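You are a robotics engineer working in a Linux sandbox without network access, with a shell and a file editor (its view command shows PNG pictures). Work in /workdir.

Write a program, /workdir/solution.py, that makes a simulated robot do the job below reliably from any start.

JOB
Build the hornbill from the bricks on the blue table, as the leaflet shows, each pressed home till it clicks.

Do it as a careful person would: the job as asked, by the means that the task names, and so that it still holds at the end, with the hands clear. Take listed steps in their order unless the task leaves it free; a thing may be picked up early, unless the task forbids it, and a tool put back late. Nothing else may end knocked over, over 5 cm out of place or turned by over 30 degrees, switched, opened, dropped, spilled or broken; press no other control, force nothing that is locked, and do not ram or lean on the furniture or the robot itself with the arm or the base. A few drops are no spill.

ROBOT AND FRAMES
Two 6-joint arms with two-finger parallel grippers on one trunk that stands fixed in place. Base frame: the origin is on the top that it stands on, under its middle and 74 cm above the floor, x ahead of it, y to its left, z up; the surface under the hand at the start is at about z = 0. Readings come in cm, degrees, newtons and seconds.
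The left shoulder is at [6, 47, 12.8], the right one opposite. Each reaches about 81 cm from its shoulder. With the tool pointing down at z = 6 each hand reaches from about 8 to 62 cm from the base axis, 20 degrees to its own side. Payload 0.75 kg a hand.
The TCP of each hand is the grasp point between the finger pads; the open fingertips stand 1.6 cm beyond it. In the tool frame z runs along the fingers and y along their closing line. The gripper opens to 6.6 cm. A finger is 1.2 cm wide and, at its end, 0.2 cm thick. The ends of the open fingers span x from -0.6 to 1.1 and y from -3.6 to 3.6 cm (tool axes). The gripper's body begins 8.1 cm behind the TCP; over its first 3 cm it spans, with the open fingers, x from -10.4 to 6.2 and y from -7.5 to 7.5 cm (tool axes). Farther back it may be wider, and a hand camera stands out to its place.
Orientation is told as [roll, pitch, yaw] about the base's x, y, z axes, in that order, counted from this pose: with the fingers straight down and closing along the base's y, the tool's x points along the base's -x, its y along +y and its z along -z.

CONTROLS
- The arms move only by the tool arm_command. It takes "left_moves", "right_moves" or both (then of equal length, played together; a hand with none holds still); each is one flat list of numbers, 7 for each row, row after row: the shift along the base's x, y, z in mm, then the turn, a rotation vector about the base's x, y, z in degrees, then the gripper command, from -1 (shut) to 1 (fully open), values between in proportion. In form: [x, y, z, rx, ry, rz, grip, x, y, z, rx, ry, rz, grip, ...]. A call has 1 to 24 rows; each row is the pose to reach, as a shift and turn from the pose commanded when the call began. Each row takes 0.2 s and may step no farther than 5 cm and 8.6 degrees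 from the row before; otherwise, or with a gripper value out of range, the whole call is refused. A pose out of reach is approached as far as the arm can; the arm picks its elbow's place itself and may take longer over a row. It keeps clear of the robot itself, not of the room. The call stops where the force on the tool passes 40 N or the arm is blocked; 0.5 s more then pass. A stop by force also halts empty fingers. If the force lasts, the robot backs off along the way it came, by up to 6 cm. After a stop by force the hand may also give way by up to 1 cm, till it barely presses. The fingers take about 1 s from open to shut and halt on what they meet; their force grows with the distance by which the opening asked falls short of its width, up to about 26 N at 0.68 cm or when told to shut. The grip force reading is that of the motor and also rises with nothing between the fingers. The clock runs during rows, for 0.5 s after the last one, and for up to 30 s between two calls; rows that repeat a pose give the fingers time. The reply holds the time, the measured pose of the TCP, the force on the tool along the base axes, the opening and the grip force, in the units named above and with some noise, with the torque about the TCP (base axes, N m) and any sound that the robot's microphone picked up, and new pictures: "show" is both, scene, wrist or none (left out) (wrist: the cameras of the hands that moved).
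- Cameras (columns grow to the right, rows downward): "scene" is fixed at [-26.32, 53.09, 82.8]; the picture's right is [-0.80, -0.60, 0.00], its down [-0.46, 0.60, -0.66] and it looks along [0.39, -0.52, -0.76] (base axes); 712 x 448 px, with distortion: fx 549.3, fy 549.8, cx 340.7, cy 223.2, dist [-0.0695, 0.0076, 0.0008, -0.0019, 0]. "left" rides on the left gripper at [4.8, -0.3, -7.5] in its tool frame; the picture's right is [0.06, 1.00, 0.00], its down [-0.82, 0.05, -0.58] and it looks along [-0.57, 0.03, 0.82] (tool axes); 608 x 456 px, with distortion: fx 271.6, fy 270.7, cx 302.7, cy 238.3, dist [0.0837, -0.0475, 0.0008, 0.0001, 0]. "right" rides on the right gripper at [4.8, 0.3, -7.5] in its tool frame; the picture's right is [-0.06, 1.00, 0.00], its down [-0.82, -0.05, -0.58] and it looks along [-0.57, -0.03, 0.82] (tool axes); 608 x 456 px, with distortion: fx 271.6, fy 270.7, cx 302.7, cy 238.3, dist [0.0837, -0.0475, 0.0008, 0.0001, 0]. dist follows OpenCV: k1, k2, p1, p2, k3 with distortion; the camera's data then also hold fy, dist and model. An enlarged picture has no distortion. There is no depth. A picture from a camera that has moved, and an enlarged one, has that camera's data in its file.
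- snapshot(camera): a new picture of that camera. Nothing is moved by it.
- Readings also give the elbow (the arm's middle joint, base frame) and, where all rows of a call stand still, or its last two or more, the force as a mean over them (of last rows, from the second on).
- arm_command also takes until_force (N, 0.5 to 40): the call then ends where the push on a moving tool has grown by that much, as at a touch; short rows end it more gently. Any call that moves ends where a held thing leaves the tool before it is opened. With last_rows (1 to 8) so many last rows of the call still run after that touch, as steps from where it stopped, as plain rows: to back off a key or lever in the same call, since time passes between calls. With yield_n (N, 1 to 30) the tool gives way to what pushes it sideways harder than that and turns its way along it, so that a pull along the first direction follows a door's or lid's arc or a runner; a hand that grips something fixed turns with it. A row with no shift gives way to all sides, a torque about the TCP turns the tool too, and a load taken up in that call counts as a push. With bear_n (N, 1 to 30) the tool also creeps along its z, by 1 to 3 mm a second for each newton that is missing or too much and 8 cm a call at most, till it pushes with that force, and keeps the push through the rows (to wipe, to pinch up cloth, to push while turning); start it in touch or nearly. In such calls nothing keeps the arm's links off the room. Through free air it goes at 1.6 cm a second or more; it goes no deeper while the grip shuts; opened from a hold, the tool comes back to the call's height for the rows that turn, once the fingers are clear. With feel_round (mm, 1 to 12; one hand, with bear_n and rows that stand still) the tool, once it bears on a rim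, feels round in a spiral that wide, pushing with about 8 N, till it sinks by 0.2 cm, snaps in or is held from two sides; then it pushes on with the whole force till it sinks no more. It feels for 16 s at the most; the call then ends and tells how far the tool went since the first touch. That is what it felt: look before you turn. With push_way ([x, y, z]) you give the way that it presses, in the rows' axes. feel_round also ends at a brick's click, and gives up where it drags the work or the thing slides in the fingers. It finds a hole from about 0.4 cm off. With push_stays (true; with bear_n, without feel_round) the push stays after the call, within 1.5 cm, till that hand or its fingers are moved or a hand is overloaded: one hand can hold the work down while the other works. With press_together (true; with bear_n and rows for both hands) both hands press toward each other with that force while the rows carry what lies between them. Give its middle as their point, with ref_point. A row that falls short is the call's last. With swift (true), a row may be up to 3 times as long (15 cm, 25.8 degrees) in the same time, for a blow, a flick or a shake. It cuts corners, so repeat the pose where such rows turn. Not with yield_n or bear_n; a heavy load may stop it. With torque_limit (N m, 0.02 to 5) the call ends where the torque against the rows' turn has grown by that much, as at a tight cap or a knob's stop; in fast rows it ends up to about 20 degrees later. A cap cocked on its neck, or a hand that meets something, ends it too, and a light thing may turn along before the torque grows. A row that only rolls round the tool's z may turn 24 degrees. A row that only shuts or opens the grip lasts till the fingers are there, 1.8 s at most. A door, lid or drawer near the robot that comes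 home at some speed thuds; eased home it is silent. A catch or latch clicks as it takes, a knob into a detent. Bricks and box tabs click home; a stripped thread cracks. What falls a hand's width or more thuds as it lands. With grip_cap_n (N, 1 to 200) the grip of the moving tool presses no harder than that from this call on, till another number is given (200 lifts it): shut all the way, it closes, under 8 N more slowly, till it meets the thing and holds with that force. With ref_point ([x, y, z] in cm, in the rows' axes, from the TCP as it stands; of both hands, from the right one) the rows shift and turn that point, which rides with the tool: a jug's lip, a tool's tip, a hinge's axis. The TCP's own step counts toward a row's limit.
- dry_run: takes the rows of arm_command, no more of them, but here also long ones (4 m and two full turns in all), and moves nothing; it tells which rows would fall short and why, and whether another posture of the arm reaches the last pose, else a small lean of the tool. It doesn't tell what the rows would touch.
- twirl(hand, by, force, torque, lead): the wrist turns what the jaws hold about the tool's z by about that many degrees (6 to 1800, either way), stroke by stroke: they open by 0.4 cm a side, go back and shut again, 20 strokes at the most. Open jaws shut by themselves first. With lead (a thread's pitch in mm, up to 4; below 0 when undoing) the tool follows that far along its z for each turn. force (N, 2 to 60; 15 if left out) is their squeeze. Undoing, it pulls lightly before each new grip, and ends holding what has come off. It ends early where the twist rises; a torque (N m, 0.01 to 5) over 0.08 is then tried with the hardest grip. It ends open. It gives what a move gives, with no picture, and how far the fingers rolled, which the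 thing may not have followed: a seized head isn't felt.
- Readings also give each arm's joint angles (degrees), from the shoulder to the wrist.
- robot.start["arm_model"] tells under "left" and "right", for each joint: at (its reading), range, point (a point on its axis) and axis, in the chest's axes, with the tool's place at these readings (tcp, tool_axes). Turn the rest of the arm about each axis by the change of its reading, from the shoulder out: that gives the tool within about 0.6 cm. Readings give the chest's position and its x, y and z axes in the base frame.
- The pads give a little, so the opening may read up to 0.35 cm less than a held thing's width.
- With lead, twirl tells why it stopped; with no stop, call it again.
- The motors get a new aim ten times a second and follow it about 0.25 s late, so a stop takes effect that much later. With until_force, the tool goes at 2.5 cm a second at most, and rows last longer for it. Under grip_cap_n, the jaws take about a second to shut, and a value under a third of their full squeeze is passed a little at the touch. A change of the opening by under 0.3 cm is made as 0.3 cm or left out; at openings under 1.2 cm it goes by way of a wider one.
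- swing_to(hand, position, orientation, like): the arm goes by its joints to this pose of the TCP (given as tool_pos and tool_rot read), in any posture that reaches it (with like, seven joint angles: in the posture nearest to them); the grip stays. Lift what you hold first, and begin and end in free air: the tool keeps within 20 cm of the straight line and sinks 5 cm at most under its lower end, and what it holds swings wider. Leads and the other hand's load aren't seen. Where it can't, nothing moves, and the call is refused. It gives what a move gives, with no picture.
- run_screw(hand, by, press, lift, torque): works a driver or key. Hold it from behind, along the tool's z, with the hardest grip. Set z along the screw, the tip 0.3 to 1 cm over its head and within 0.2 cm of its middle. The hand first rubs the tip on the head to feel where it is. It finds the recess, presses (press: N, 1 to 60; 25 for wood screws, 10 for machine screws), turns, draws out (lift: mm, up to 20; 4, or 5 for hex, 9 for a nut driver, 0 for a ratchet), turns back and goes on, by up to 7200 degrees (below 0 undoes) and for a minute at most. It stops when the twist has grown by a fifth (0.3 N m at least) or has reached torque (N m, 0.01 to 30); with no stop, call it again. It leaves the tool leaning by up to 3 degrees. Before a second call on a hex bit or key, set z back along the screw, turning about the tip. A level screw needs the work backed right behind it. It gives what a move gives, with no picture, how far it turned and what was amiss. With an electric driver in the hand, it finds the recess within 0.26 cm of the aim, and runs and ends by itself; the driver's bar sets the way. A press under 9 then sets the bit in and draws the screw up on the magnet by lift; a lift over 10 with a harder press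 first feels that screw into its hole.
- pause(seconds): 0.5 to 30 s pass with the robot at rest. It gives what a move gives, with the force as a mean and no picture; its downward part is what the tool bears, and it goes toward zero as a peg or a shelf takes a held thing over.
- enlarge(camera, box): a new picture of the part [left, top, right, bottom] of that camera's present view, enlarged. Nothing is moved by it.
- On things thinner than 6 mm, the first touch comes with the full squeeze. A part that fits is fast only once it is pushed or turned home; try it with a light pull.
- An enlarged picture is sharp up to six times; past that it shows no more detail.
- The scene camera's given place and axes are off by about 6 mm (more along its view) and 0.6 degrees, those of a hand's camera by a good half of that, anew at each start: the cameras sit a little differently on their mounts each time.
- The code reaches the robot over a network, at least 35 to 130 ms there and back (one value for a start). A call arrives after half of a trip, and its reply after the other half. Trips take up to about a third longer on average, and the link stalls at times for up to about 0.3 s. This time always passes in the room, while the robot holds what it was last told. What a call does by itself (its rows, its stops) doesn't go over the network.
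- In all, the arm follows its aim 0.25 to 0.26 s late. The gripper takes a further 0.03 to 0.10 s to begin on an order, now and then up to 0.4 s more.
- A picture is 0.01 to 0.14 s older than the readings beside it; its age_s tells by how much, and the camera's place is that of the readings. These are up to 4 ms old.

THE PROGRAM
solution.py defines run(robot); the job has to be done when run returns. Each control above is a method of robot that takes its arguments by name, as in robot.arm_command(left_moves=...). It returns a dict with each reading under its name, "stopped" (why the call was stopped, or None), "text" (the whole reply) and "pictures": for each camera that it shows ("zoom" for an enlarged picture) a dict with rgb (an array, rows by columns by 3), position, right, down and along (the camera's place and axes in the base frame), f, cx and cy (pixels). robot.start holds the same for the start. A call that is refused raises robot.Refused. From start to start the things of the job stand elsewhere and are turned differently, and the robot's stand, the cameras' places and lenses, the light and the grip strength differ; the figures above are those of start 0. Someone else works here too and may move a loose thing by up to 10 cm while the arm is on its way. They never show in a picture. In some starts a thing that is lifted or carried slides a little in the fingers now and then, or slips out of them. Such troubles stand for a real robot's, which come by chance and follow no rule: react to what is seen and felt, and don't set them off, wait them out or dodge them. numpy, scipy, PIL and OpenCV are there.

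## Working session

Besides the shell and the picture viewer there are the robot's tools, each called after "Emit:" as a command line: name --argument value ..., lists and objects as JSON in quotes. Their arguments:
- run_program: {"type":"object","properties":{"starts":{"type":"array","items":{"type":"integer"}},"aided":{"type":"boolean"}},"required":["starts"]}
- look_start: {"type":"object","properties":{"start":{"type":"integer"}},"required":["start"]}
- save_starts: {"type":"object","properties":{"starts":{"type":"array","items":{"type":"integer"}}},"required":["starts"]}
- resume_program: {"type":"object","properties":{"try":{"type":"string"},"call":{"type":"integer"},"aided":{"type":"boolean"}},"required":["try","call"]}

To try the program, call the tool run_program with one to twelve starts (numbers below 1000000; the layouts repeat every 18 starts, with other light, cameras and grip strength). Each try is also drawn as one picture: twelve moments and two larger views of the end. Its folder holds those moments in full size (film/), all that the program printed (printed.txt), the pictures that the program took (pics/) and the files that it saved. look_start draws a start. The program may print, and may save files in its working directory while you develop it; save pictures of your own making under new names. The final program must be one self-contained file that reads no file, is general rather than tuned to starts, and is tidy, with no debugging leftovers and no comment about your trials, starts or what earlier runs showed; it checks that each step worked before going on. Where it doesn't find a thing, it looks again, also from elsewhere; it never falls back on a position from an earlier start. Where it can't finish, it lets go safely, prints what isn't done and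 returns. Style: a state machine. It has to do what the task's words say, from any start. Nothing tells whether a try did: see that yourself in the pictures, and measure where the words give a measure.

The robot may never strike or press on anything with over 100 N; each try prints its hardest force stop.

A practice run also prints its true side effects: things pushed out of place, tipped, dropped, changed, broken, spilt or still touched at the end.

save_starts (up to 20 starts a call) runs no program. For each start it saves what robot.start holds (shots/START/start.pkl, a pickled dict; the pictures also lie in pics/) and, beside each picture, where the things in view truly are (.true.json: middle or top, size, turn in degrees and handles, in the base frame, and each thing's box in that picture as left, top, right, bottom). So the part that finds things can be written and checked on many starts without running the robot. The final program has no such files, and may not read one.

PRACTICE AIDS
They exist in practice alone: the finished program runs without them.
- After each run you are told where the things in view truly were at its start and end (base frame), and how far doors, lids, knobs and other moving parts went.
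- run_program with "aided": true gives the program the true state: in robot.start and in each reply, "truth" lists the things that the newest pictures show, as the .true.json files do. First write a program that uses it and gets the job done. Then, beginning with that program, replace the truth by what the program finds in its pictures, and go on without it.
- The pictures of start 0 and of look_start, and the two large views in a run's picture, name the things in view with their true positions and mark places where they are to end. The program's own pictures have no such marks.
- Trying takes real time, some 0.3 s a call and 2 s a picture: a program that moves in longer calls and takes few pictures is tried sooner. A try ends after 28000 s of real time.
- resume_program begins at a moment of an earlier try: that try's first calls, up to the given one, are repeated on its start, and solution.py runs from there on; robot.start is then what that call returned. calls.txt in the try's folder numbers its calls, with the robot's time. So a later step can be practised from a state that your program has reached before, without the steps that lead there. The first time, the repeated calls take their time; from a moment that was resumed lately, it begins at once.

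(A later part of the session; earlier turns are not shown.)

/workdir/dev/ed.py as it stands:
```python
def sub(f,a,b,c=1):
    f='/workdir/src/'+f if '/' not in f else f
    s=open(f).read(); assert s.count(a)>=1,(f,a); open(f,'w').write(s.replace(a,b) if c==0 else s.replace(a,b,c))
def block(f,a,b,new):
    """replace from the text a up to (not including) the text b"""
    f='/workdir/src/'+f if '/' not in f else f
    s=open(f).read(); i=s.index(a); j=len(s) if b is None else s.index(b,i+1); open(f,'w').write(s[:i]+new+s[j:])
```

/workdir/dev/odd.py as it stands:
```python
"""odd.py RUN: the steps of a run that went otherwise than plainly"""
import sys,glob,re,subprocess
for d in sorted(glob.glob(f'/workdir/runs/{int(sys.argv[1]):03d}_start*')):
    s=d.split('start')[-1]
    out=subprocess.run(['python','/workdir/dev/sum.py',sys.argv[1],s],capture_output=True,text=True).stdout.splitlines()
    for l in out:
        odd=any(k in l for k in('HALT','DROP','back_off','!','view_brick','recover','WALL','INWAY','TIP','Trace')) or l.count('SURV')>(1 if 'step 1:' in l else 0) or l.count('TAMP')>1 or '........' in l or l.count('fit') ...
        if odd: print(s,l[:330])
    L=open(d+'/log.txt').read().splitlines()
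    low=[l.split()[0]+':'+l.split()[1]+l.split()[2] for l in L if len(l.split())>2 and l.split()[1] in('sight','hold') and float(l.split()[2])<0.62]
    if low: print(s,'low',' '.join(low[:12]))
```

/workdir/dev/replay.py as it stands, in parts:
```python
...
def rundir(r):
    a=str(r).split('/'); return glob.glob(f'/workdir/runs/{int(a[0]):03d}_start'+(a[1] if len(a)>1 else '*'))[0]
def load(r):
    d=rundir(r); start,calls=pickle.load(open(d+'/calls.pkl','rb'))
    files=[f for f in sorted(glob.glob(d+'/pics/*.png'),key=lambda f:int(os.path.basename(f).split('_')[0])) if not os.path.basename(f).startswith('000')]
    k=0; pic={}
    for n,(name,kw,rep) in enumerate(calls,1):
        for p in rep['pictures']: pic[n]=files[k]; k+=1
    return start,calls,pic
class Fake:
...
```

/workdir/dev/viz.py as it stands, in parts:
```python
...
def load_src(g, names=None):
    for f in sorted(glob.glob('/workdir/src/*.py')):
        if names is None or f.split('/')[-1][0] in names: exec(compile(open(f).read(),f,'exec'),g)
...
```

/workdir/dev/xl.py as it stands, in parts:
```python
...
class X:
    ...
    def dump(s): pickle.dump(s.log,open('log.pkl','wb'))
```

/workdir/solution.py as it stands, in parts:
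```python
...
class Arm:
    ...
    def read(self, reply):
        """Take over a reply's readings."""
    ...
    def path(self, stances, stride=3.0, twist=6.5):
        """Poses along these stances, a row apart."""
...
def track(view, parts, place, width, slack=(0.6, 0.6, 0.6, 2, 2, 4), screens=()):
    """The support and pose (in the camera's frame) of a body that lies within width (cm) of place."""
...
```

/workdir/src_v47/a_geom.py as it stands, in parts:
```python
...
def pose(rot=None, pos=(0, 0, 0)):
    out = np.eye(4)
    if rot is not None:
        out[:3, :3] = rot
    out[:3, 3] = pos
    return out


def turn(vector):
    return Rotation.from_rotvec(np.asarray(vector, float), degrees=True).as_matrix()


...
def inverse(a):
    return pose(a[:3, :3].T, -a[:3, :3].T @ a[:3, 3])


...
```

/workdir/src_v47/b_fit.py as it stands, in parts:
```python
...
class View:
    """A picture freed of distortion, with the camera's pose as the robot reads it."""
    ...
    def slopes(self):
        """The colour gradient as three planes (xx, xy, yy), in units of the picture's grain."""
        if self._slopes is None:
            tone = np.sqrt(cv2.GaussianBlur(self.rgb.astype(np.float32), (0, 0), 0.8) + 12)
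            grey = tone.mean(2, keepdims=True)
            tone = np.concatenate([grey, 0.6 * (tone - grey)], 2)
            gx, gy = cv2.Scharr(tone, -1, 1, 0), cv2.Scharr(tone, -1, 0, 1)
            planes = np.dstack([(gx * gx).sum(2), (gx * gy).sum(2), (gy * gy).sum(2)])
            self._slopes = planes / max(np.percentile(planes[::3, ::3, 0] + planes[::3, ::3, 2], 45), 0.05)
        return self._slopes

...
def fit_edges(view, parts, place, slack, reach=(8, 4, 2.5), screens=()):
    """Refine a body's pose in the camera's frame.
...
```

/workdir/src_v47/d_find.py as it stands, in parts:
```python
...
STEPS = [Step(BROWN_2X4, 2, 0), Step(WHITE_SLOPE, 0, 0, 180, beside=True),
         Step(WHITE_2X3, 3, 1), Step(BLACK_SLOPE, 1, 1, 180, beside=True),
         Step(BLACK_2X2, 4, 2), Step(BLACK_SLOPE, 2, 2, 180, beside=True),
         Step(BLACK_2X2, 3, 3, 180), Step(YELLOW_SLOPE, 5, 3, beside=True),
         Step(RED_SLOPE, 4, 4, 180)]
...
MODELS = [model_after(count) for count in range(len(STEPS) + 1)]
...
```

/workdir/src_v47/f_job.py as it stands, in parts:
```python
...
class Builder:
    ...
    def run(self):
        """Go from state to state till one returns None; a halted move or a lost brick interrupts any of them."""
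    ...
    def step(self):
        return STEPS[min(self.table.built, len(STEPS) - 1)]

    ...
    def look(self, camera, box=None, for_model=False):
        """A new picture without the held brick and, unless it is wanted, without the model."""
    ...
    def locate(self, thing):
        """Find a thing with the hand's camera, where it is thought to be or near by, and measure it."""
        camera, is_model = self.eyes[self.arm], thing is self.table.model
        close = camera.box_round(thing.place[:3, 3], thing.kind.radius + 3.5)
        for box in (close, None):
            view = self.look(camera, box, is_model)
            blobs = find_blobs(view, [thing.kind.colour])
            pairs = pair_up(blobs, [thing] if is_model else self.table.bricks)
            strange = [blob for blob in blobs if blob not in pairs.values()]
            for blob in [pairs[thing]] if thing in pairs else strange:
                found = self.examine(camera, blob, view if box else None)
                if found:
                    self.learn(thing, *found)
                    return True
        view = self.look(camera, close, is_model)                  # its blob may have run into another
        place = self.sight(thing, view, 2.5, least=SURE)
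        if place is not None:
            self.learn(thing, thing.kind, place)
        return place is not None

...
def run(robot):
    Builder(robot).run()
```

Emit:
run_program --starts '[179,180,185,191,192,193,194,195,196,197,198,199]'

```text
start 179: the program ran to its end; ended at 1057 s after 686 calls; force stops 0; side effects: none; picture: runs/048_start179/film.png
truly, at the start (base frame, cm): green base plate middle [30.5, -4.0, 0.5], turned -45.0 degrees; brown two-by-four brick middle [18.4, -33.0, 1.2], turned -101.0 degrees; white two-by-two sloped brick middle [7.6, 3.9, 1.2], turned -104.0 degrees; white two-by-three brick middle [29.9, -19.1, 1.2], turned 11.0 degrees; black two-by-two sloped brick middle [29.7, 16.3, 1.2], turned -173.0 degrees; black two-by-two brick middle [11.1, 30.9, 1.2], turned -47.0 degrees; black two-by-two brick middle [24.5, -33.0, 1.2], turned -138.0 degrees; yellow two-by-three sloped brick middle [3.5, -20.9, 1.2], turned -65.0 degrees; red two-by-two sloped brick middle [19.4, 7.2, 1.2], turned 97.0 degrees; leaflet middle [53.8, -6.5, 13.3], turned -95.0 degrees
truly, at the end (base frame, cm): green base plate middle [28.3, -7.7, 0.5], turned -42.0 degrees; brown two-by-four brick middle [28.3, -7.7, 1.8], turned -42.0 degrees; white two-by-two sloped brick middle [31.9, -11.0, 1.8], turned -42.0 degrees; white two-by-three brick middle [27.7, -7.2, 3.7], turned 138.0 degrees; black two-by-two sloped brick middle [30.7, -9.9, 3.7], turned -42.0 degrees; black two-by-two brick middle [28.3, -7.7, 7.6], turned -132.0 degrees; black two-by-two sloped brick middle [29.5, -8.8, 5.7], turned -42.0 degrees; black two-by-two brick middle [27.1, -6.7, 5.7], turned -42.0 degrees; yellow two-by-three sloped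 brick middle [25.3, -5.1, 7.6], turned 138.0 degrees; red two-by-two sloped brick middle [27.1, -6.7, 9.5], turned -42.0 degrees
The hornbill is built.
real 1888 cpu 211 strokes 52 halts 0

start 180: the program ran to its end; ended at 782 s after 488 calls; force stops 0; side effects: none; picture: runs/048_start180/film.png
truly, at the start (base frame, cm): green base plate middle [28.7, -2.1, 0.5], turned -145.0 degrees; brown two-by-four brick middle [38.6, -30.2, 1.2], turned -21.0 degrees; white two-by-two sloped brick middle [1.9, -10.5, 1.2], turned -38.0 degrees; white two-by-three brick middle [12.4, -9.3, 1.2], turned -148.0 degrees; black two-by-two sloped brick middle [9.3, 9.8, 1.2], turned -13.0 degrees; black two-by-two brick middle [2.1, 28.0, 1.2], turned 93.0 degrees; black two-by-two sloped brick middle [20.7, 30.6, 1.2], turned 0.0 degrees; black two-by-two brick middle [22.6, -25.5, 1.2], turned 52.0 degrees; yellow two-by-three sloped brick middle [28.3, 13.9, 1.2], turned -34.0 degrees; red two-by-two sloped brick middle [17.3, 1.5, 1.2], turned -65.0 degrees; leaflet middle [55.6, -4.7, 13.3], turned -90.0 degrees
truly, at the end (base frame, cm): green base plate middle [27.5, -0.9, 0.5], turned -148.0 degrees; brown two-by-four brick middle [27.5, -0.9, 1.8], turned -148.0 degrees; white two-by-two sloped brick middle [23.4, -3.5, 1.8], turned -148.0 degrees; white two-by-three brick middle [28.2, -0.5, 3.7], turned -147.0 degrees; black two-by-two sloped brick middle [26.1, -1.8, 5.7], turned -148.0 degrees; black two-by-two brick middle [27.5, -0.9, 7.6], turned -58.0 degrees; black two-by-two sloped brick middle [24.8, -2.6, 3.7], turned -148.0 degrees; black two-by-two brick middle [28.8, 0.0, 5.7], turned 33.0 degrees; yellow two-by-three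 sloped brick middle [30.9, 1.2, 7.6], turned 32.0 degrees; red two-by-two sloped brick middle [28.9, 0.0, 9.5], turned -148.0 degrees
The hornbill is built.
real 1507 cpu 170 strokes 58 halts 0

start 185: the program ran to its end; ended at 743 s after 530 calls; force stops 0; side effects: none; picture: runs/048_start185/film.png
truly, at the start (base frame, cm): green base plate middle [21.8, 6.4, 0.5], turned -114.0 degrees; brown two-by-four brick middle [14.9, -12.9, 1.2], turned 94.0 degrees; white two-by-two sloped brick middle [22.7, 27.1, 1.2], turned -150.0 degrees; white two-by-three brick middle [22.9, -12.0, 1.2], turned 101.0 degrees; black two-by-two sloped brick middle [19.2, 36.3, 1.2], turned -96.0 degrees; black two-by-two brick middle [9.9, 19.3, 1.2], turned 33.0 degrees; black two-by-two sloped brick middle [34.1, 22.0, 1.2], turned -171.0 degrees; black two-by-two brick middle [-0.7, -10.0, 1.2], turned -118.0 degrees; yellow two-by-three sloped brick middle [33.6, -26.0, 1.2], turned -117.0 degrees; red two-by-two sloped brick middle [9.5, 24.9, 1.2], turned 96.0 degrees; leaflet middle [53.6, 2.6, 13.3], turned -86.0 degrees
truly, at the end (base frame, cm): green base plate middle [21.5, 10.2, 0.5], turned -117.0 degrees; white two-by-two sloped brick middle [19.3, 5.9, 1.8], turned -117.0 degrees; white two-by-three brick middle [21.9, 10.9, 3.7], turned -117.0 degrees; black two-by-two sloped brick middle [20.8, 8.8, 5.7], turned -117.0 degrees; black two-by-two sloped brick middle [20.1, 7.4, 3.7], turned -117.0 degrees; black two-by-two brick middle [21.5, 10.2, 7.6], turned 63.0 degrees; yellow two-by-three sloped brick middle [23.3, 13.8, 7.6], turned 63.0 degrees; red two-by-two sloped brick middle [22.2, 11.7, 9.5], turned -117.0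 degrees
The hornbill is built.
real 1377 cpu 90 strokes 45 halts 0

start 191: the program ran to its end; ended at 745 s after 502 calls; force stops 0; side effects: none; picture: runs/048_start191/film.png
truly, at the start (base frame, cm): green base plate middle [27.4, 9.2, 0.5], turned 6.0 degrees; brown two-by-four brick middle [18.4, -21.5, 1.2], turned -105.0 degrees; white two-by-two sloped brick middle [30.6, 22.3, 1.2], turned 41.0 degrees; white two-by-three brick middle [45.7, -25.6, 1.2], turned -27.0 degrees; black two-by-two sloped brick middle [30.3, 45.2, 1.2], turned -80.0 degrees; black two-by-two brick middle [5.6, 12.9, 1.2], turned -15.0 degrees; black two-by-two sloped brick middle [30.4, -0.8, 1.2], turned -6.0 degrees; black two-by-two brick middle [18.5, -13.5, 1.2], turned -151.0 degrees; yellow two-by-three sloped brick middle [33.8, -19.4, 1.2], turned -56.0 degrees; red two-by-two sloped brick middle [17.2, 31.3, 1.2], turned -45.0 degrees; leaflet middle [53.9, 0.4, 13.3], turned -86.0 degrees
truly, at the end (base frame, cm): green base plate middle [26.4, 11.5, 0.5], turned 4.0 degrees; white two-by-two sloped brick middle [21.6, 11.2, 1.8], turned -176.0 degrees; black two-by-two sloped brick middle [23.2, 11.3, 3.7], turned -176.0 degrees; black two-by-two sloped brick middle [24.8, 11.4, 5.7], turned -176.0 degrees; black two-by-two brick middle [26.4, 11.5, 7.6], turned 4.0 degrees; yellow two-by-three sloped brick middle [30.3, 11.8, 7.6], turned 4.0 degrees; red two-by-two sloped brick middle [28.0, 11.6, 9.5], turned -176.0 degrees
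The hornbill is built.
real 1356 cpu 80 strokes 42 halts 0

start 192: the program ran to its end; ended at 815 s after 559 calls; force stops 0; side effects: none; picture: runs/048_start192/film.png
truly, at the start (base frame, cm): green base plate middle [16.5, 20.6, 0.5], turned -78.0 degrees; brown two-by-four brick middle [34.1, -29.0, 1.2], turned -100.0 degrees; white two-by-two sloped brick middle [36.0, -1.6, 1.2], turned -97.0 degrees; white two-by-three brick middle [8.1, -14.1, 1.2], turned 55.0 degrees; black two-by-two sloped brick middle [32.4, 26.2, 1.2], turned -109.0 degrees; black two-by-two brick middle [14.7, 4.5, 1.2], turned 164.0 degrees; black two-by-two sloped brick middle [21.7, 1.7, 1.2], turned 17.0 degrees; black two-by-two brick middle [11.9, -34.8, 1.2], turned 7.0 degrees; yellow two-by-three sloped brick middle [23.2, -28.0, 1.2], turned 35.0 degrees; red two-by-two sloped brick middle [15.8, -11.6, 1.2], turned -149.0 degrees; leaflet middle [52.2, -13.0, 13.3], turned -91.0 degrees
truly, at the end (base frame, cm): green base plate middle [15.1, 23.6, 0.5], turned -83.0 degrees; brown two-by-four brick middle [15.1, 23.6, 1.8], turned -83.0 degrees; white two-by-two sloped brick middle [15.7, 18.8, 1.8], turned -83.0 degrees; white two-by-three brick middle [15.0, 24.4, 3.7], turned 97.0 degrees; black two-by-two sloped brick middle [15.5, 20.4, 3.7], turned -83.0 degrees; black two-by-two brick middle [14.9, 25.2, 5.7], turned -83.0 degrees; black two-by-two sloped brick middle [15.3, 22.0, 5.7], turned -83.0 degrees; black two-by-two brick middle [15.1, 23.6, 7.6], turned -83.0 degrees; yellow two-by-three sloped brick middle [14.6, 27.5, 7.6], turned 97.0 degrees; red two-by-two sloped brick middle [14.9, 25.2, 9.5], turned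 -83.0 degrees
The hornbill is built.
real 1472 cpu 91 strokes 48 halts 0

start 193: the program ran to its end; ended at 750 s after 493 calls; force stops 0; side effects: none; picture: runs/048_start193/film.png
truly, at the start (base frame, cm): green base plate middle [31.7, -4.4, 0.5], turned 176.0 degrees; brown two-by-four brick middle [15.1, -26.3, 1.2], turned 121.0 degrees; white two-by-two sloped brick middle [14.4, 13.9, 1.2], turned 9.0 degrees; white two-by-three brick middle [18.4, -8.8, 1.2], turned -90.0 degrees; black two-by-two sloped brick middle [19.9, 0.2, 1.2], turned 161.0 degrees; black two-by-two brick middle [24.2, 9.7, 1.2], turned -2.0 degrees; black two-by-two sloped brick middle [14.9, 22.7, 1.2], turned -6.0 degrees; black two-by-two brick middle [26.5, -21.4, 1.2], turned 174.0 degrees; yellow two-by-three sloped brick middle [9.3, -13.8, 1.2], turned -24.0 degrees; red two-by-two sloped brick middle [11.4, 4.3, 1.2], turned -26.0 degrees; leaflet middle [57.1, -17.4, 13.3], turned -92.0 degrees
truly, at the end (base frame, cm): green base plate middle [30.6, -7.5, 0.5], turned 174.0 degrees; brown two-by-four brick middle [30.6, -7.5, 1.8], turned -6.0 degrees; white two-by-two sloped brick middle [25.9, -7.0, 1.8], turned 174.0 degrees; white two-by-three brick middle [31.4, -7.6, 3.7], turned 174.0 degrees; black two-by-two sloped brick middle [27.5, -7.2, 3.7], turned 174.0 degrees; black two-by-two brick middle [30.6, -7.5, 7.6], turned 174.0 degrees; black two-by-two sloped brick middle [29.1, -7.4, 5.7], turned 174.0 degrees; black two-by-two brick middle [32.2, -7.7, 5.7], turned 84.0 degrees; yellow two-by-three sloped brick middle [34.6, -7.9, 7.6], turned -6.0 degrees; red two-by-two sloped brick middle [32.2, -7.7, 9.5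], turned 174.0 degrees
The hornbill is built.
real 1416 cpu 116 strokes 49 halts 0

start 194: the program ran to its end; ended at 745 s after 514 calls; force stops 0; side effects: none; picture: runs/048_start194/film.png
truly, at the start (base frame, cm): green base plate middle [38.3, 12.4, 0.5], turned -166.0 degrees; brown two-by-four brick middle [10.3, -23.8, 1.2], turned 89.0 degrees; white two-by-two sloped brick middle [24.1, -7.7, 1.2], turned -70.0 degrees; white two-by-three brick middle [27.7, -28.2, 1.2], turned -25.0 degrees; black two-by-two sloped brick middle [31.7, 43.8, 1.2], turned 113.0 degrees; black two-by-two brick middle [40.3, 23.8, 1.2], turned -99.0 degrees; black two-by-two sloped brick middle [15.7, 21.0, 1.2], turned -43.0 degrees; black two-by-two brick middle [16.7, -7.7, 1.2], turned 163.0 degrees; yellow two-by-three sloped brick middle [27.7, -20.1, 1.2], turned -47.0 degrees; red two-by-two sloped brick middle [16.1, 14.0, 1.2], turned 112.0 degrees; leaflet middle [60.0, 6.3, 13.3], turned -95.0 degrees
truly, at the end (base frame, cm): green base plate middle [35.9, 14.6, 0.5], turned -168.0 degrees; brown two-by-four brick middle [35.9, 14.6, 1.8], turned 12.0 degrees; white two-by-two sloped brick middle [31.2, 13.6, 1.8], turned -169.0 degrees; white two-by-three brick middle [36.6, 14.8, 3.7], turned -168.0 degrees; black two-by-two sloped brick middle [34.3, 14.3, 5.7], turned -169.0 degrees; black two-by-two brick middle [37.4, 14.9, 5.7], turned -168.0 degrees; black two-by-two sloped brick middle [32.7, 14.0, 3.7], turned -168.0 degrees; black two-by-two brick middle [35.9, 14.6, 7.6], turned 101.0 degrees; yellow two-by-three sloped brick middle [39.8, 15.4, 7.6], turned 12.0 degrees; red two-by-two sloped brick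 middle [37.4, 14.9, 9.5], turned -169.0 degrees
The hornbill is built.
real 1350 cpu 90 strokes 37 halts 0

start 195: the program ran to its end; ended at 785 s after 545 calls; force stops 0; side effects: none; picture: runs/048_start195/film.png
truly, at the start (base frame, cm): green base plate middle [31.3, 0.2, 0.5], turned -100.0 degrees; brown two-by-four brick middle [35.6, -42.8, 1.2], turned -118.0 degrees; white two-by-two sloped brick middle [21.1, 4.2, 1.2], turned -114.0 degrees; white two-by-three brick middle [26.9, -39.9, 1.2], turned 175.0 degrees; black two-by-two sloped brick middle [23.6, 22.2, 1.2], turned -107.0 degrees; black two-by-two brick middle [14.7, 9.7, 1.2], turned -98.0 degrees; black two-by-two sloped brick middle [25.8, 13.5, 1.2], turned -167.0 degrees; black two-by-two brick middle [21.8, -16.5, 1.2], turned -32.0 degrees; yellow two-by-three sloped brick middle [16.3, -10.1, 1.2], turned 156.0 degrees; red two-by-two sloped brick middle [41.7, 10.3, 1.2], turned -140.0 degrees; leaflet middle [53.1, -19.8, 13.3], turned -97.0 degrees
truly, at the end (base frame, cm): green base plate middle [29.1, 3.1, 0.5], turned -102.0 degrees; brown two-by-four brick middle [29.1, 3.1, 1.8], turned -102.0 degrees; white two-by-two sloped brick middle [28.1, -1.6, 1.8], turned -102.0 degrees; white two-by-three brick middle [29.3, 3.9, 3.7], turned -102.0 degrees; black two-by-two sloped brick middle [28.5, 0.0, 3.7], turned -102.0 degrees; black two-by-two brick middle [29.4, 4.7, 5.7], turned 168.0 degrees; black two-by-two sloped brick middle [28.8, 1.5, 5.7], turned -102.0 degrees; black two-by-two brick middle [29.1, 3.1, 7.6], turned 168.0 degrees; yellow two-by-three sloped brick middle [29.9, 7.0, 7.6], turned 78.0 degrees; red two-by-two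 sloped brick middle [29.4, 4.7, 9.5], turned -102.0 degrees
The hornbill is built.
real 1438 cpu 119 strokes 46 halts 0

start 196: the program ran to its end; ended at 810 s after 585 calls; force stops 0; side effects: none; picture: runs/048_start196/film.png
truly, at the start (base frame, cm): green base plate middle [14.6, -9.8, 0.5], turned 116.0 degrees; brown two-by-four brick middle [24.7, -29.9, 1.2], turned -22.0 degrees; white two-by-two sloped brick middle [8.5, 3.1, 1.2], turned 82.0 degrees; white two-by-three brick middle [2.3, -31.6, 1.2], turned -86.0 degrees; black two-by-two sloped brick middle [1.6, 20.2, 1.2], turned 104.0 degrees; black two-by-two brick middle [13.3, 27.3, 1.2], turned 128.0 degrees; black two-by-two sloped brick middle [27.1, 3.0, 1.2], turned -117.0 degrees; black two-by-two brick middle [27.5, -6.5, 1.2], turned 170.0 degrees; yellow two-by-three sloped brick middle [0.7, -24.6, 1.2], turned 126.0 degrees; red two-by-two sloped brick middle [5.1, 28.6, 1.2], turned -144.0 degrees; leaflet middle [48.0, -8.9, 13.3], turned -103.0 degrees
truly, at the end (base frame, cm): green base plate middle [13.9, -14.4, 0.5], turned 120.0 degrees; brown two-by-four brick middle [13.9, -14.4, 1.8], turned -60.0 degrees; white two-by-two sloped brick middle [16.3, -18.6, 1.8], turned -60.0 degrees; white two-by-three brick middle [13.5, -13.7, 3.7], turned -60.0 degrees; black two-by-two sloped brick middle [14.7, -15.8, 5.7], turned -60.0 degrees; black two-by-two brick middle [13.9, -14.4, 7.6], turned 30.0 degrees; black two-by-two sloped brick middle [15.5, -17.2, 3.7], turned -60.0 degrees; black two-by-two brick middle [13.1, -13.0, 5.7], turned -150.0 degrees; yellow two-by-three sloped brick middle [11.9, -11.0, 7.6], turned 120.0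 degrees; red two-by-two sloped brick middle [13.1, -13.0, 9.5], turned -60.0 degrees
The hornbill is built.
real 1507 cpu 111 strokes 46 halts 0

start 197: the program ran to its end; ended at 981 s after 668 calls; force stops 0; side effects: none; picture: runs/048_start197/film.png
truly, at the start (base frame, cm): green base plate middle [30.5, -4.0, 0.5], turned -45.0 degrees; brown two-by-four brick middle [18.4, -33.0, 1.2], turned -101.0 degrees; white two-by-two sloped brick middle [7.6, 3.9, 1.2], turned -104.0 degrees; white two-by-three brick middle [29.9, -19.1, 1.2], turned 11.0 degrees; black two-by-two sloped brick middle [29.7, 16.3, 1.2], turned -173.0 degrees; black two-by-two brick middle [11.1, 30.9, 1.2], turned -47.0 degrees; black two-by-two brick middle [24.5, -33.0, 1.2], turned -138.0 degrees; yellow two-by-three sloped brick middle [3.5, -20.9, 1.2], turned -65.0 degrees; red two-by-two sloped brick middle [19.4, 7.2, 1.2], turned 97.0 degrees; leaflet middle [53.8, -6.5, 13.3], turned -95.0 degrees
truly, at the end (base frame, cm): green base plate middle [29.0, -6.8, 0.5], turned -40.0 degrees; brown two-by-four brick middle [29.0, -6.8, 1.8], turned -40.0 degrees; white two-by-two sloped brick middle [32.7, -9.9, 1.8], turned -40.0 degrees; white two-by-three brick middle [28.4, -6.3, 3.7], turned 141.0 degrees; black two-by-two sloped brick middle [31.5, -8.8, 3.7], turned -40.0 degrees; black two-by-two brick middle [29.0, -6.8, 7.6], turned -129.0 degrees; black two-by-two sloped brick middle [30.3, -7.8, 5.7], turned -40.0 degrees; black two-by-two brick middle [27.8, -5.8, 5.7], turned -39.0 degrees; yellow two-by-three sloped brick middle [25.9, -4.3, 7.6], turned 141.0 degrees; red two-by-two sloped brick middle [27.8, -5.8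, 9.5], turned -39.0 degrees
The hornbill is built.
real 1728 cpu 173 strokes 52 halts 0

start 198: the program ran to its end; ended at 682 s after 443 calls; force stops 0; side effects: none; picture: runs/048_start198/film.png
truly, at the start (base frame, cm): green base plate middle [28.7, -2.1, 0.5], turned -145.0 degrees; brown two-by-four brick middle [38.6, -30.2, 1.2], turned -21.0 degrees; white two-by-two sloped brick middle [1.9, -10.5, 1.2], turned -38.0 degrees; white two-by-three brick middle [12.4, -9.3, 1.2], turned -148.0 degrees; black two-by-two sloped brick middle [9.3, 9.8, 1.2], turned -13.0 degrees; black two-by-two brick middle [2.1, 28.0, 1.2], turned 93.0 degrees; black two-by-two sloped brick middle [20.7, 30.6, 1.2], turned 0.0 degrees; black two-by-two brick middle [22.6, -25.5, 1.2], turned 52.0 degrees; yellow two-by-three sloped brick middle [28.3, 13.9, 1.2], turned -34.0 degrees; red two-by-two sloped brick middle [17.3, 1.5, 1.2], turned -65.0 degrees; leaflet middle [55.6, -4.7, 13.3], turned -90.0 degrees
truly, at the end (base frame, cm): green base plate middle [26.7, -1.1, 0.5], turned -145.0 degrees; brown two-by-four brick middle [26.7, -1.1, 1.8], turned -145.0 degrees; white two-by-two sloped brick middle [22.8, -3.9, 1.8], turned -145.0 degrees; white two-by-three brick middle [27.3, -0.7, 3.7], turned -145.0 degrees; black two-by-two sloped brick middle [25.4, -2.0, 5.7], turned -145.0 degrees; black two-by-two brick middle [26.7, -1.1, 7.6], turned -55.0 degrees; black two-by-two sloped brick middle [24.1, -3.0, 3.7], turned -145.0 degrees; black two-by-two brick middle [28.0, -0.2, 5.7], turned 35.0 degrees; yellow two-by-three sloped brick middle [29.9, 1.2, 7.6], turned 35.0 degrees; red two-by-two sloped brick middle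 [28.0, -0.2, 9.5], turned -145.0 degrees
The hornbill is built.
real 1296 cpu 113 strokes 43 halts 0

start 199: the program ran to its end; ended at 794 s after 504 calls; force stops 0; side effects: none; picture: runs/048_start199/film.png
truly, at the start (base frame, cm): green base plate middle [13.9, 6.8, 0.5], turned 102.0 degrees; brown two-by-four brick middle [22.2, 23.3, 1.2], turned -127.0 degrees; white two-by-two sloped brick middle [11.4, -31.8, 1.2], turned -163.0 degrees; white two-by-three brick middle [9.4, 18.9, 1.2], turned 134.0 degrees; black two-by-two sloped brick middle [33.9, -1.9, 1.2], turned -150.0 degrees; black two-by-two brick middle [16.8, -26.4, 1.2], turned 176.0 degrees; black two-by-two sloped brick middle [11.7, -20.7, 1.2], turned 10.0 degrees; black two-by-two brick middle [18.1, -12.5, 1.2], turned -133.0 degrees; yellow two-by-three sloped brick middle [14.1, 31.3, 1.2], turned -25.0 degrees; red two-by-two sloped brick middle [6.7, -11.5, 1.2], turned 49.0 degrees
truly, at the end (base frame, cm): green base plate middle [12.8, 5.5, 0.5], turned 103.0 degrees; brown two-by-four brick middle [12.8, 5.5, 1.8], turned 103.0 degrees; white two-by-two sloped brick middle [13.9, 0.8, 1.8], turned -77.0 degrees; white two-by-three brick middle [12.6, 6.3, 3.7], turned -77.0 degrees; black two-by-two sloped brick middle [13.1, 4.0, 5.7], turned -76.0 degrees; black two-by-two brick middle [12.4, 7.1, 5.7], turned -77.0 degrees; black two-by-two sloped brick middle [13.5, 2.4, 3.7], turned -77.0 degrees; black two-by-two brick middle [12.8, 5.5, 7.6], turned 103.0 degrees; yellow two-by-three sloped brick middle [11.8, 9.4, 7.6], turned 103.0 degrees; red two-by-two sloped brick middle [12.4, 7.1, 9.5], turned -77.0 degrees
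The hornbill is built.
real 1433 cpu 107 strokes 45 halts 0
```

```bash
cd /workdir; python dev/odd.py 48 | cut -c1-260
```

```text
179 [156] step 2: <whi2x2s/L 7.80> app <whi2x2s/R 4.76> app <whi2x2s/L 7.96> app gr PUT@196 <whi2x2s/R 0.80> app gr fit... pr click15. H0.79/0.43 TAMP@239 click30 H0.82/0.33
179 [411] step 6: <bla2x2s/L 5.56> app SURV@424 app gr PUT@474 <bla2x2s/R 0.80> app gr fit... pr click15. H0.87/-0.47 TAMP@515 click30 H0.83/-0.55
179 low 424:sight0.18
180 [249] step 5: <bla2x2b/R 0.80> vm app gr fit....... pr click15 ! pop@290. H0.68/-0.22 NOCLICK TAMP@294 click30 H0.68/-0.38
180 low 89:hold0.57 91:hold0.53 93:hold0.53 99:hold0.55 121:sight0.58 124:hold0.40 129:hold0.55 131:hold0.61 133:hold0.56 135:hold0.59 139:hold0.57 165:hold0.59
185 [276] step 6: <bla2x2s/L 1.53> app gr PUT@292 app gr fit.......... pr. H0.85/-0.28 NOCLICK TAMP@341 click30 H0.83/-0.80
185 [489] step 9: <red2x2s/L 2.50> app gr fit... pr click15. ! pop@516 H0.91/-0.24 NOCLICK TAMP@518 click30 H0.91/-0.60
192 low 105:sight0.04
193 [326] step 7: <bla2x2b/L 4.80> app gr PUT@343 <bla2x2b/R 1.45> app gr fit... pr. fit........ pr. H0.90/0.58 NOCLICK TAMP@408 click30 H0.94/-0.74
194 [293] step 5: <bla2x2b/L 0.50> app gr fit.... pr click15 ! pop@319. H0.82/-0.05 NOCLICK TAMP@323 click30 H0.82/-0.32
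195 low 162:sight0.04
196 [285] step 5: <bla2x2b/R 0.50> app gr fit........ pr. H0.86/-0.18 NOCLICK TAMP@323 click30 H0.86/-0.29
196 [468] step 8: <yel2x3s/R 0.50> app gr fit... pr click15 ! pop@494. H0.83/-0.31 TAMP@498 click30 H0.82/-0.22
197 [379] step 6: <bla2x2s/L 5.55> app SURV@392 app gr PUT@438 <bla2x2s/R 0.80> app gr fit.... pr click15. H0.94/-0.52 TAMP@482 click30 H0.95/-0.60
197 low 392:sight0.15
198 low 234:sight0.20
199 [309] step 7: <bla2x2b/R 2.12> app gr fit.......... pr. H0.71/1.37 NOCLICK TAMP@351 click30 H0.69/-0.39
199 low 112:hold0.58 297:hold0.58 329:hold0.55 331:hold0.58 333:hold0.56 335:hold0.54 337:hold0.54 339:hold0.61 341:hold0.61 343:hold0.59 345:hold0.61 348:hold0.58
```

```bash
cd /workdir && awk '$1>=383 && $1<=392' runs/048_start197/log.txt | cut -c1-150; python dev/replay.py 048/197 v/a.png 3 520 386-392 && python dev/replay.py 048/180 v/b.png 3 520 91 124 129 && python dev/replay.py 048/199 v/c.png 3 520 112 331 351 && python -c "
import cv2,numpy as np
a,b,c=[cv2.imread(f'v/{x}.png') for x in 'abc']; cv2.imwrite('v/a.png',np.vstack([a,b,c]))"
```

```text
 383 plan black 2x2 slope left 5.55 [-98.68 36.87 0.75 -148.68 -13.84 -5.77]  
 383 state approach left 5
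 389 seen left black 2x2 brick [0.00 0.00 0.00] 0.08 [-0.11 4.56 -0.25] 3.56 0.14
 391 seen left black 2x2 slope [0.00 0.00 0.00] 0.08 [-0.34 5.07 -0.36] 94.33 3.04
 392   sight 0.15 [2.75 -0.27 -0.51 -0.23 0.03 2.13]
 392   row 0.37
 392 state survey left 5
```

View /workdir/v/a.png

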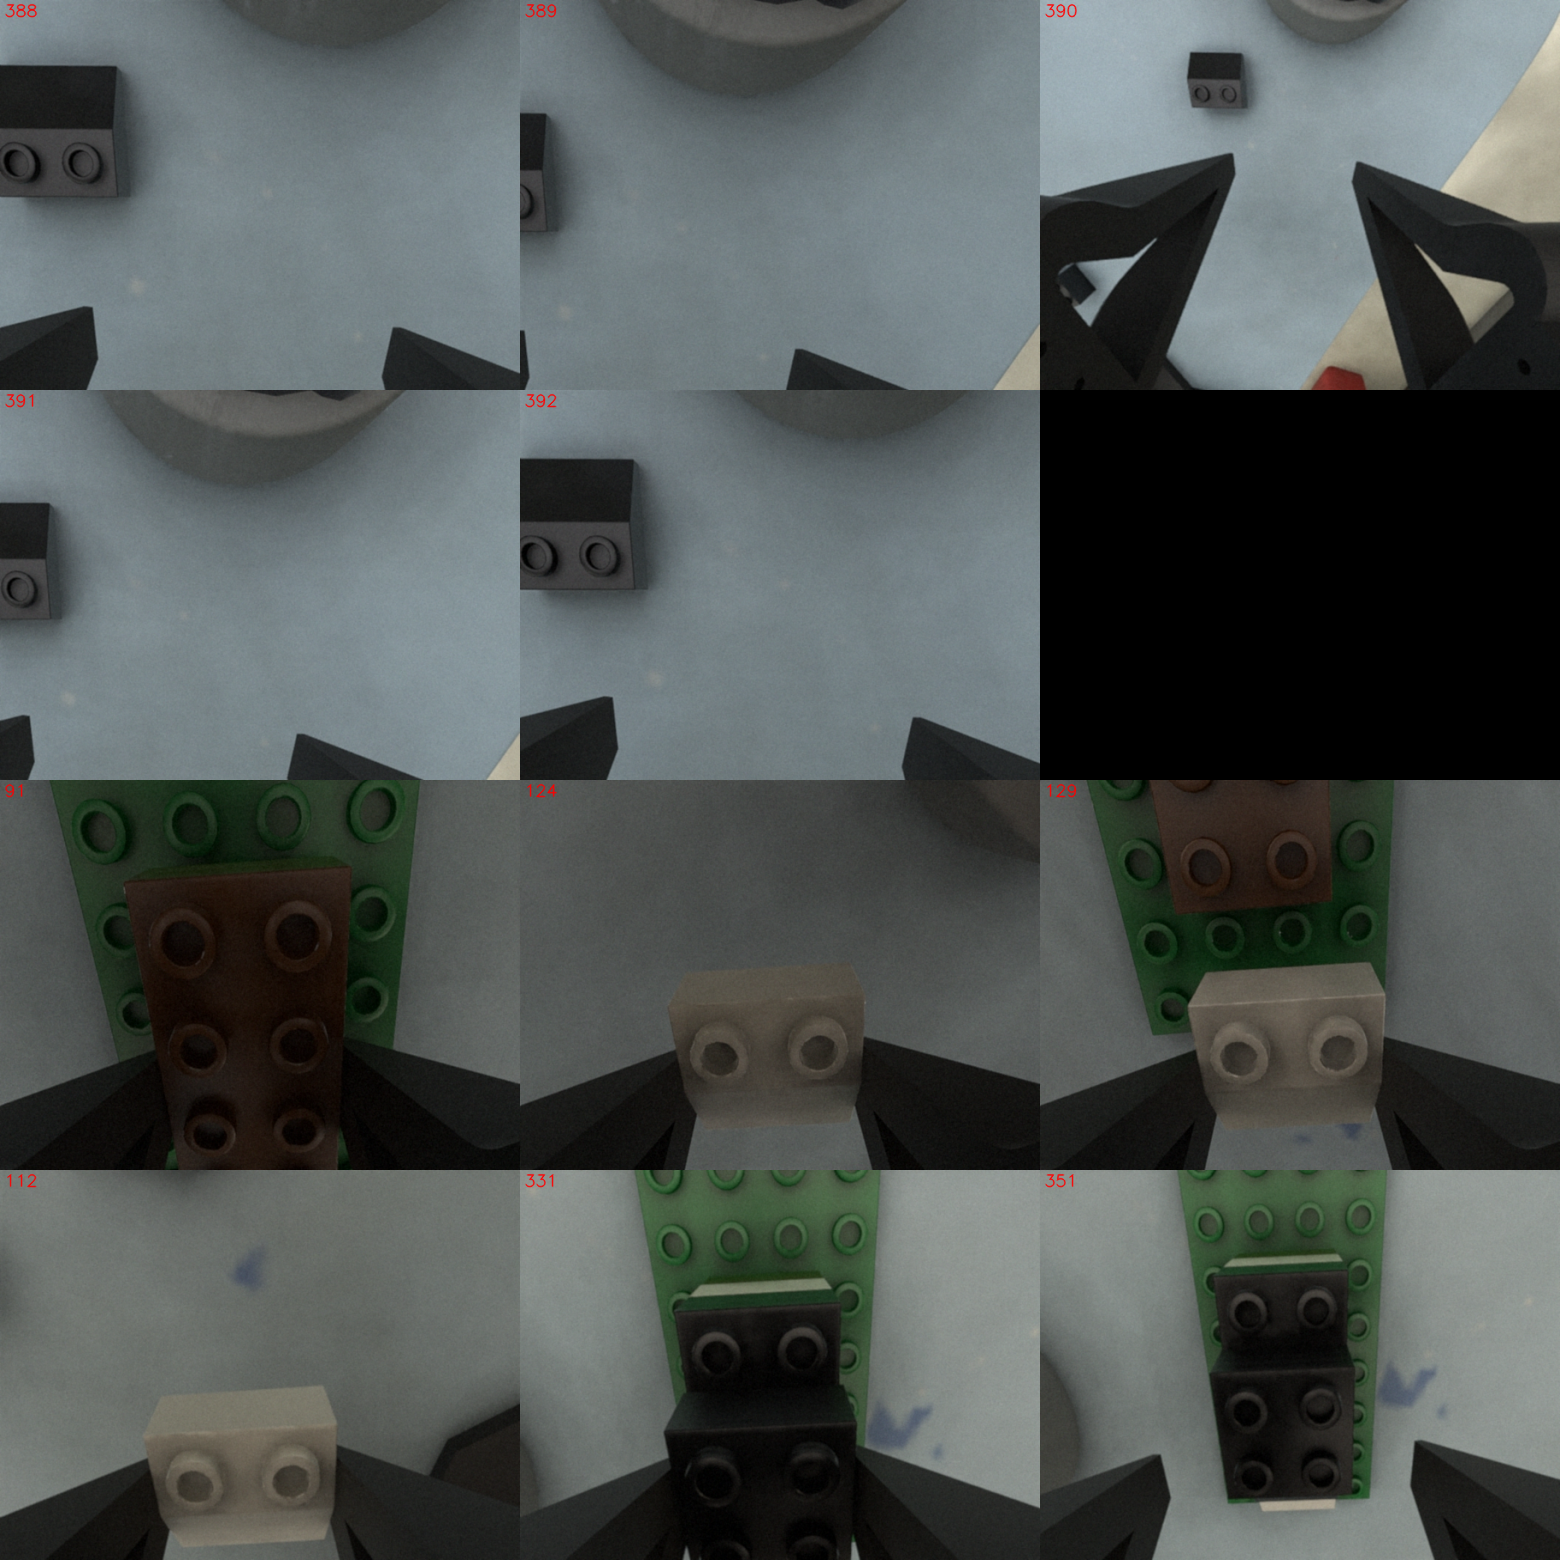

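```bash
cd /workdir && python - <<'E'
import sys; sys.path.insert(0,'dev')
from ed import *
sub('f_job.py','''            for blob in [pairs[thing]] if thing in pairs else strange:
''','''            for blob in [pairs[thing], *strange] if thing in pairs else strange:
''')
E
cat > dev/x/track_cases.py <<'E'
"""collect accepted track() calls of measure_hold / sight from recorded runs"""
import sys,glob,re,os; sys.path.insert(0,'/workdir/dev')
from replay import *
out=[]
for r in sys.argv[2:]:
    g={}; code=open(rundir(r)+'/solution.py').read().split('# ---- dev only')[0]
    exec(compile(code,'sol','exec'),g); g['note']=lambda *a:None
    fk=Fake(r,10**9); B=g['Builder']; old=B.measure_miss
    def hook(self):
        cam=self.eyes[self.arm]; look=cam.look; got={}; mp,hold=self.table.model.place,self.hold
        def l(box=None): got['v']=look(box); return got['v']
        cam.look=l; res=old(self); del cam.look
        v=got['v']; out.append(dict(run=r,n=fk.n,rgb=v.rgb,f=v.f,c=v.c,valid=v.valid,pose=v.pose,model=mp,hold=hold,mount=cam.mount,arm=self.arm.pose,built=self.table.built,found=res,miss=self.miss))
        return res
    B.measure_miss=hook
    try: B(fk).run()
    except Stop: pass
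    B.measure_miss=old
pickle.dump(out,open(sys.argv[1],'wb')); print(len(out))
E
export OMP_NUM_THREADS=1 OPENBLAS_NUM_THREADS=1
(python dev/x/track_cases.py /tmp/trA.pkl 48/180 48/191 & python dev/x/track_cases.py /tmp/trB.pkl 48/199 48/194; wait)
```

```text
The hornbill is built.
The hornbill is built.
82
The hornbill is built.
The hornbill is built.
100
```

```bash
cd /workdir && cat > dev/x/track_test.py <<'E'
import sys,glob,pickle,time,numpy as np,cv2,collections
np.set_printoptions(precision=2, suppress=True, linewidth=170)
src=''.join(open(f).read() for f in sorted(glob.glob('/workdir/src/*.py')))
cases=pickle.load(open(sys.argv[1],'rb')); base={}
for sig in (0.8,1.1,1.4):
    h={}; exec(compile(src.replace('np.float32), (0, 0), 0.8) + 12',f'np.float32), (0, 0), {sig}) + 12'),'new','exec'),h); h['note']=lambda *a:None
    globals().update(h); res=collections.defaultdict(list)
    for c in cases:
        view=View.__new__(View); view.rgb,view.f,view.c,view.valid,view.pose=c['rgb'],c['f'],c['c'],c['valid'],c['pose']; view.height,view.width=view.rgb.shape[:2]; view._slopes=None
        kind=MODELS[c['built']]; step=STEPS[c['built']]; mp=inverse(view.pose)@c['model']
        screens=[(s,mp@seat) for s,seat in kind.parts[1:]]
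        s1,b=track(view,step.kind.parts,c['mount']@c['hold'],0.9,(0.6,0.6,0.6,5,5,5),screens)
        s2,m=track(view,kind.parts,mp,0.65,screens=[(step.kind.solid,b)])
        f1=fit_edges(view,step.kind.parts,c['mount']@c['hold']@pose(turn([0,15,0]),(0.5,0,0.3)),(0.2,0.2,0.2,2,2,2),(4,2),screens)[1].mean()
        f2=fit_edges(view,kind.parts,m@pose(pos=(1.6,0,0)),(0.2,0.2,0.2,2,2,2),(4,2),[(step.kind.solid,b)])[1].mean()
        miss=10*(inverse(m@step.seat)@b)[:3,3]; base.setdefault((c['run'],c['n']),miss)
        res[c['run']].append([s1,s2,f1,f2,*np.abs(miss-base[c['run'],c['n']])])
    for r,v in res.items():
        v=np.array(v); print(r,sig,'hold min/med',v[:,0].min().round(2),np.median(v[:,0]).round(2),'model',v[:,1].min().round(2),np.median(v[:,1]).round(2),'false max',v[:,2:4].max(0),'med',np.median(v[:,2:4],0),'dmiss',np.percentile(v[:,4:],90,axis=0))
E
export OMP_NUM_THREADS=1 OPENBLAS_NUM_THREADS=1
(python dev/x/track_test.py /tmp/trA.pkl > v/sa.txt & python dev/x/track_test.py /tmp/trB.pkl > v/sb.txt; wait); sort v/sa.txt v/sb.txt
```

```text
48/180 0.8 hold min/med 0.53 0.69 model 0.62 0.77 false max [0.38 0.73] med [0.24 0.56] dmiss [0. 0. 0.]
48/180 1.1 hold min/med 0.57 0.69 model 0.64 0.76 false max [0.4  0.74] med [0.26 0.57] dmiss [0.05 0.03 0.07]
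48/180 1.4 hold min/med 0.6 0.69 model 0.64 0.75 false max [0.4  0.75] med [0.28 0.57] dmiss [0.13 0.05 0.16]
48/191 0.8 hold min/med 0.69 0.86 model 0.81 0.86 false max [0.58 0.88] med [0.36 0.64] dmiss [0. 0. 0.]
48/191 1.1 hold min/med 0.71 0.86 model 0.78 0.83 false max [0.59 0.86] med [0.36 0.63] dmiss [0.09 0.04 0.12]
48/191 1.4 hold min/med 0.71 0.84 model 0.76 0.81 false max [0.58 0.85] med [0.38 0.63] dmiss [0.15 0.06 0.18]
48/194 0.8 hold min/med 0.73 0.86 model 0.75 0.84 false max [0.55 0.86] med [0.34 0.64] dmiss [0. 0. 0.]
48/194 1.1 hold min/med 0.74 0.86 model 0.77 0.83 false max [0.56 0.84] med [0.36 0.64] dmiss [0.11 0.05 0.14]
48/194 1.4 hold min/med 0.72 0.84 model 0.75 0.82 false max [0.59 0.82] med [0.39 0.63] dmiss [0.16 0.06 0.4 ]
48/199 0.8 hold min/med 0.54 0.75 model 0.69 0.77 false max [0.43 0.88] med [0.3  0.57] dmiss [0. 0. 0.]
48/199 1.1 hold min/med 0.56 0.76 model 0.7 0.78 false max [0.47 0.87] med [0.33 0.58] dmiss [0.05 0.03 0.08]
48/199 1.4 hold min/med 0.58 0.77 model 0.71 0.78 false max [0.5  0.87] med [0.33 0.58] dmiss [0.16 0.05 0.17]
```

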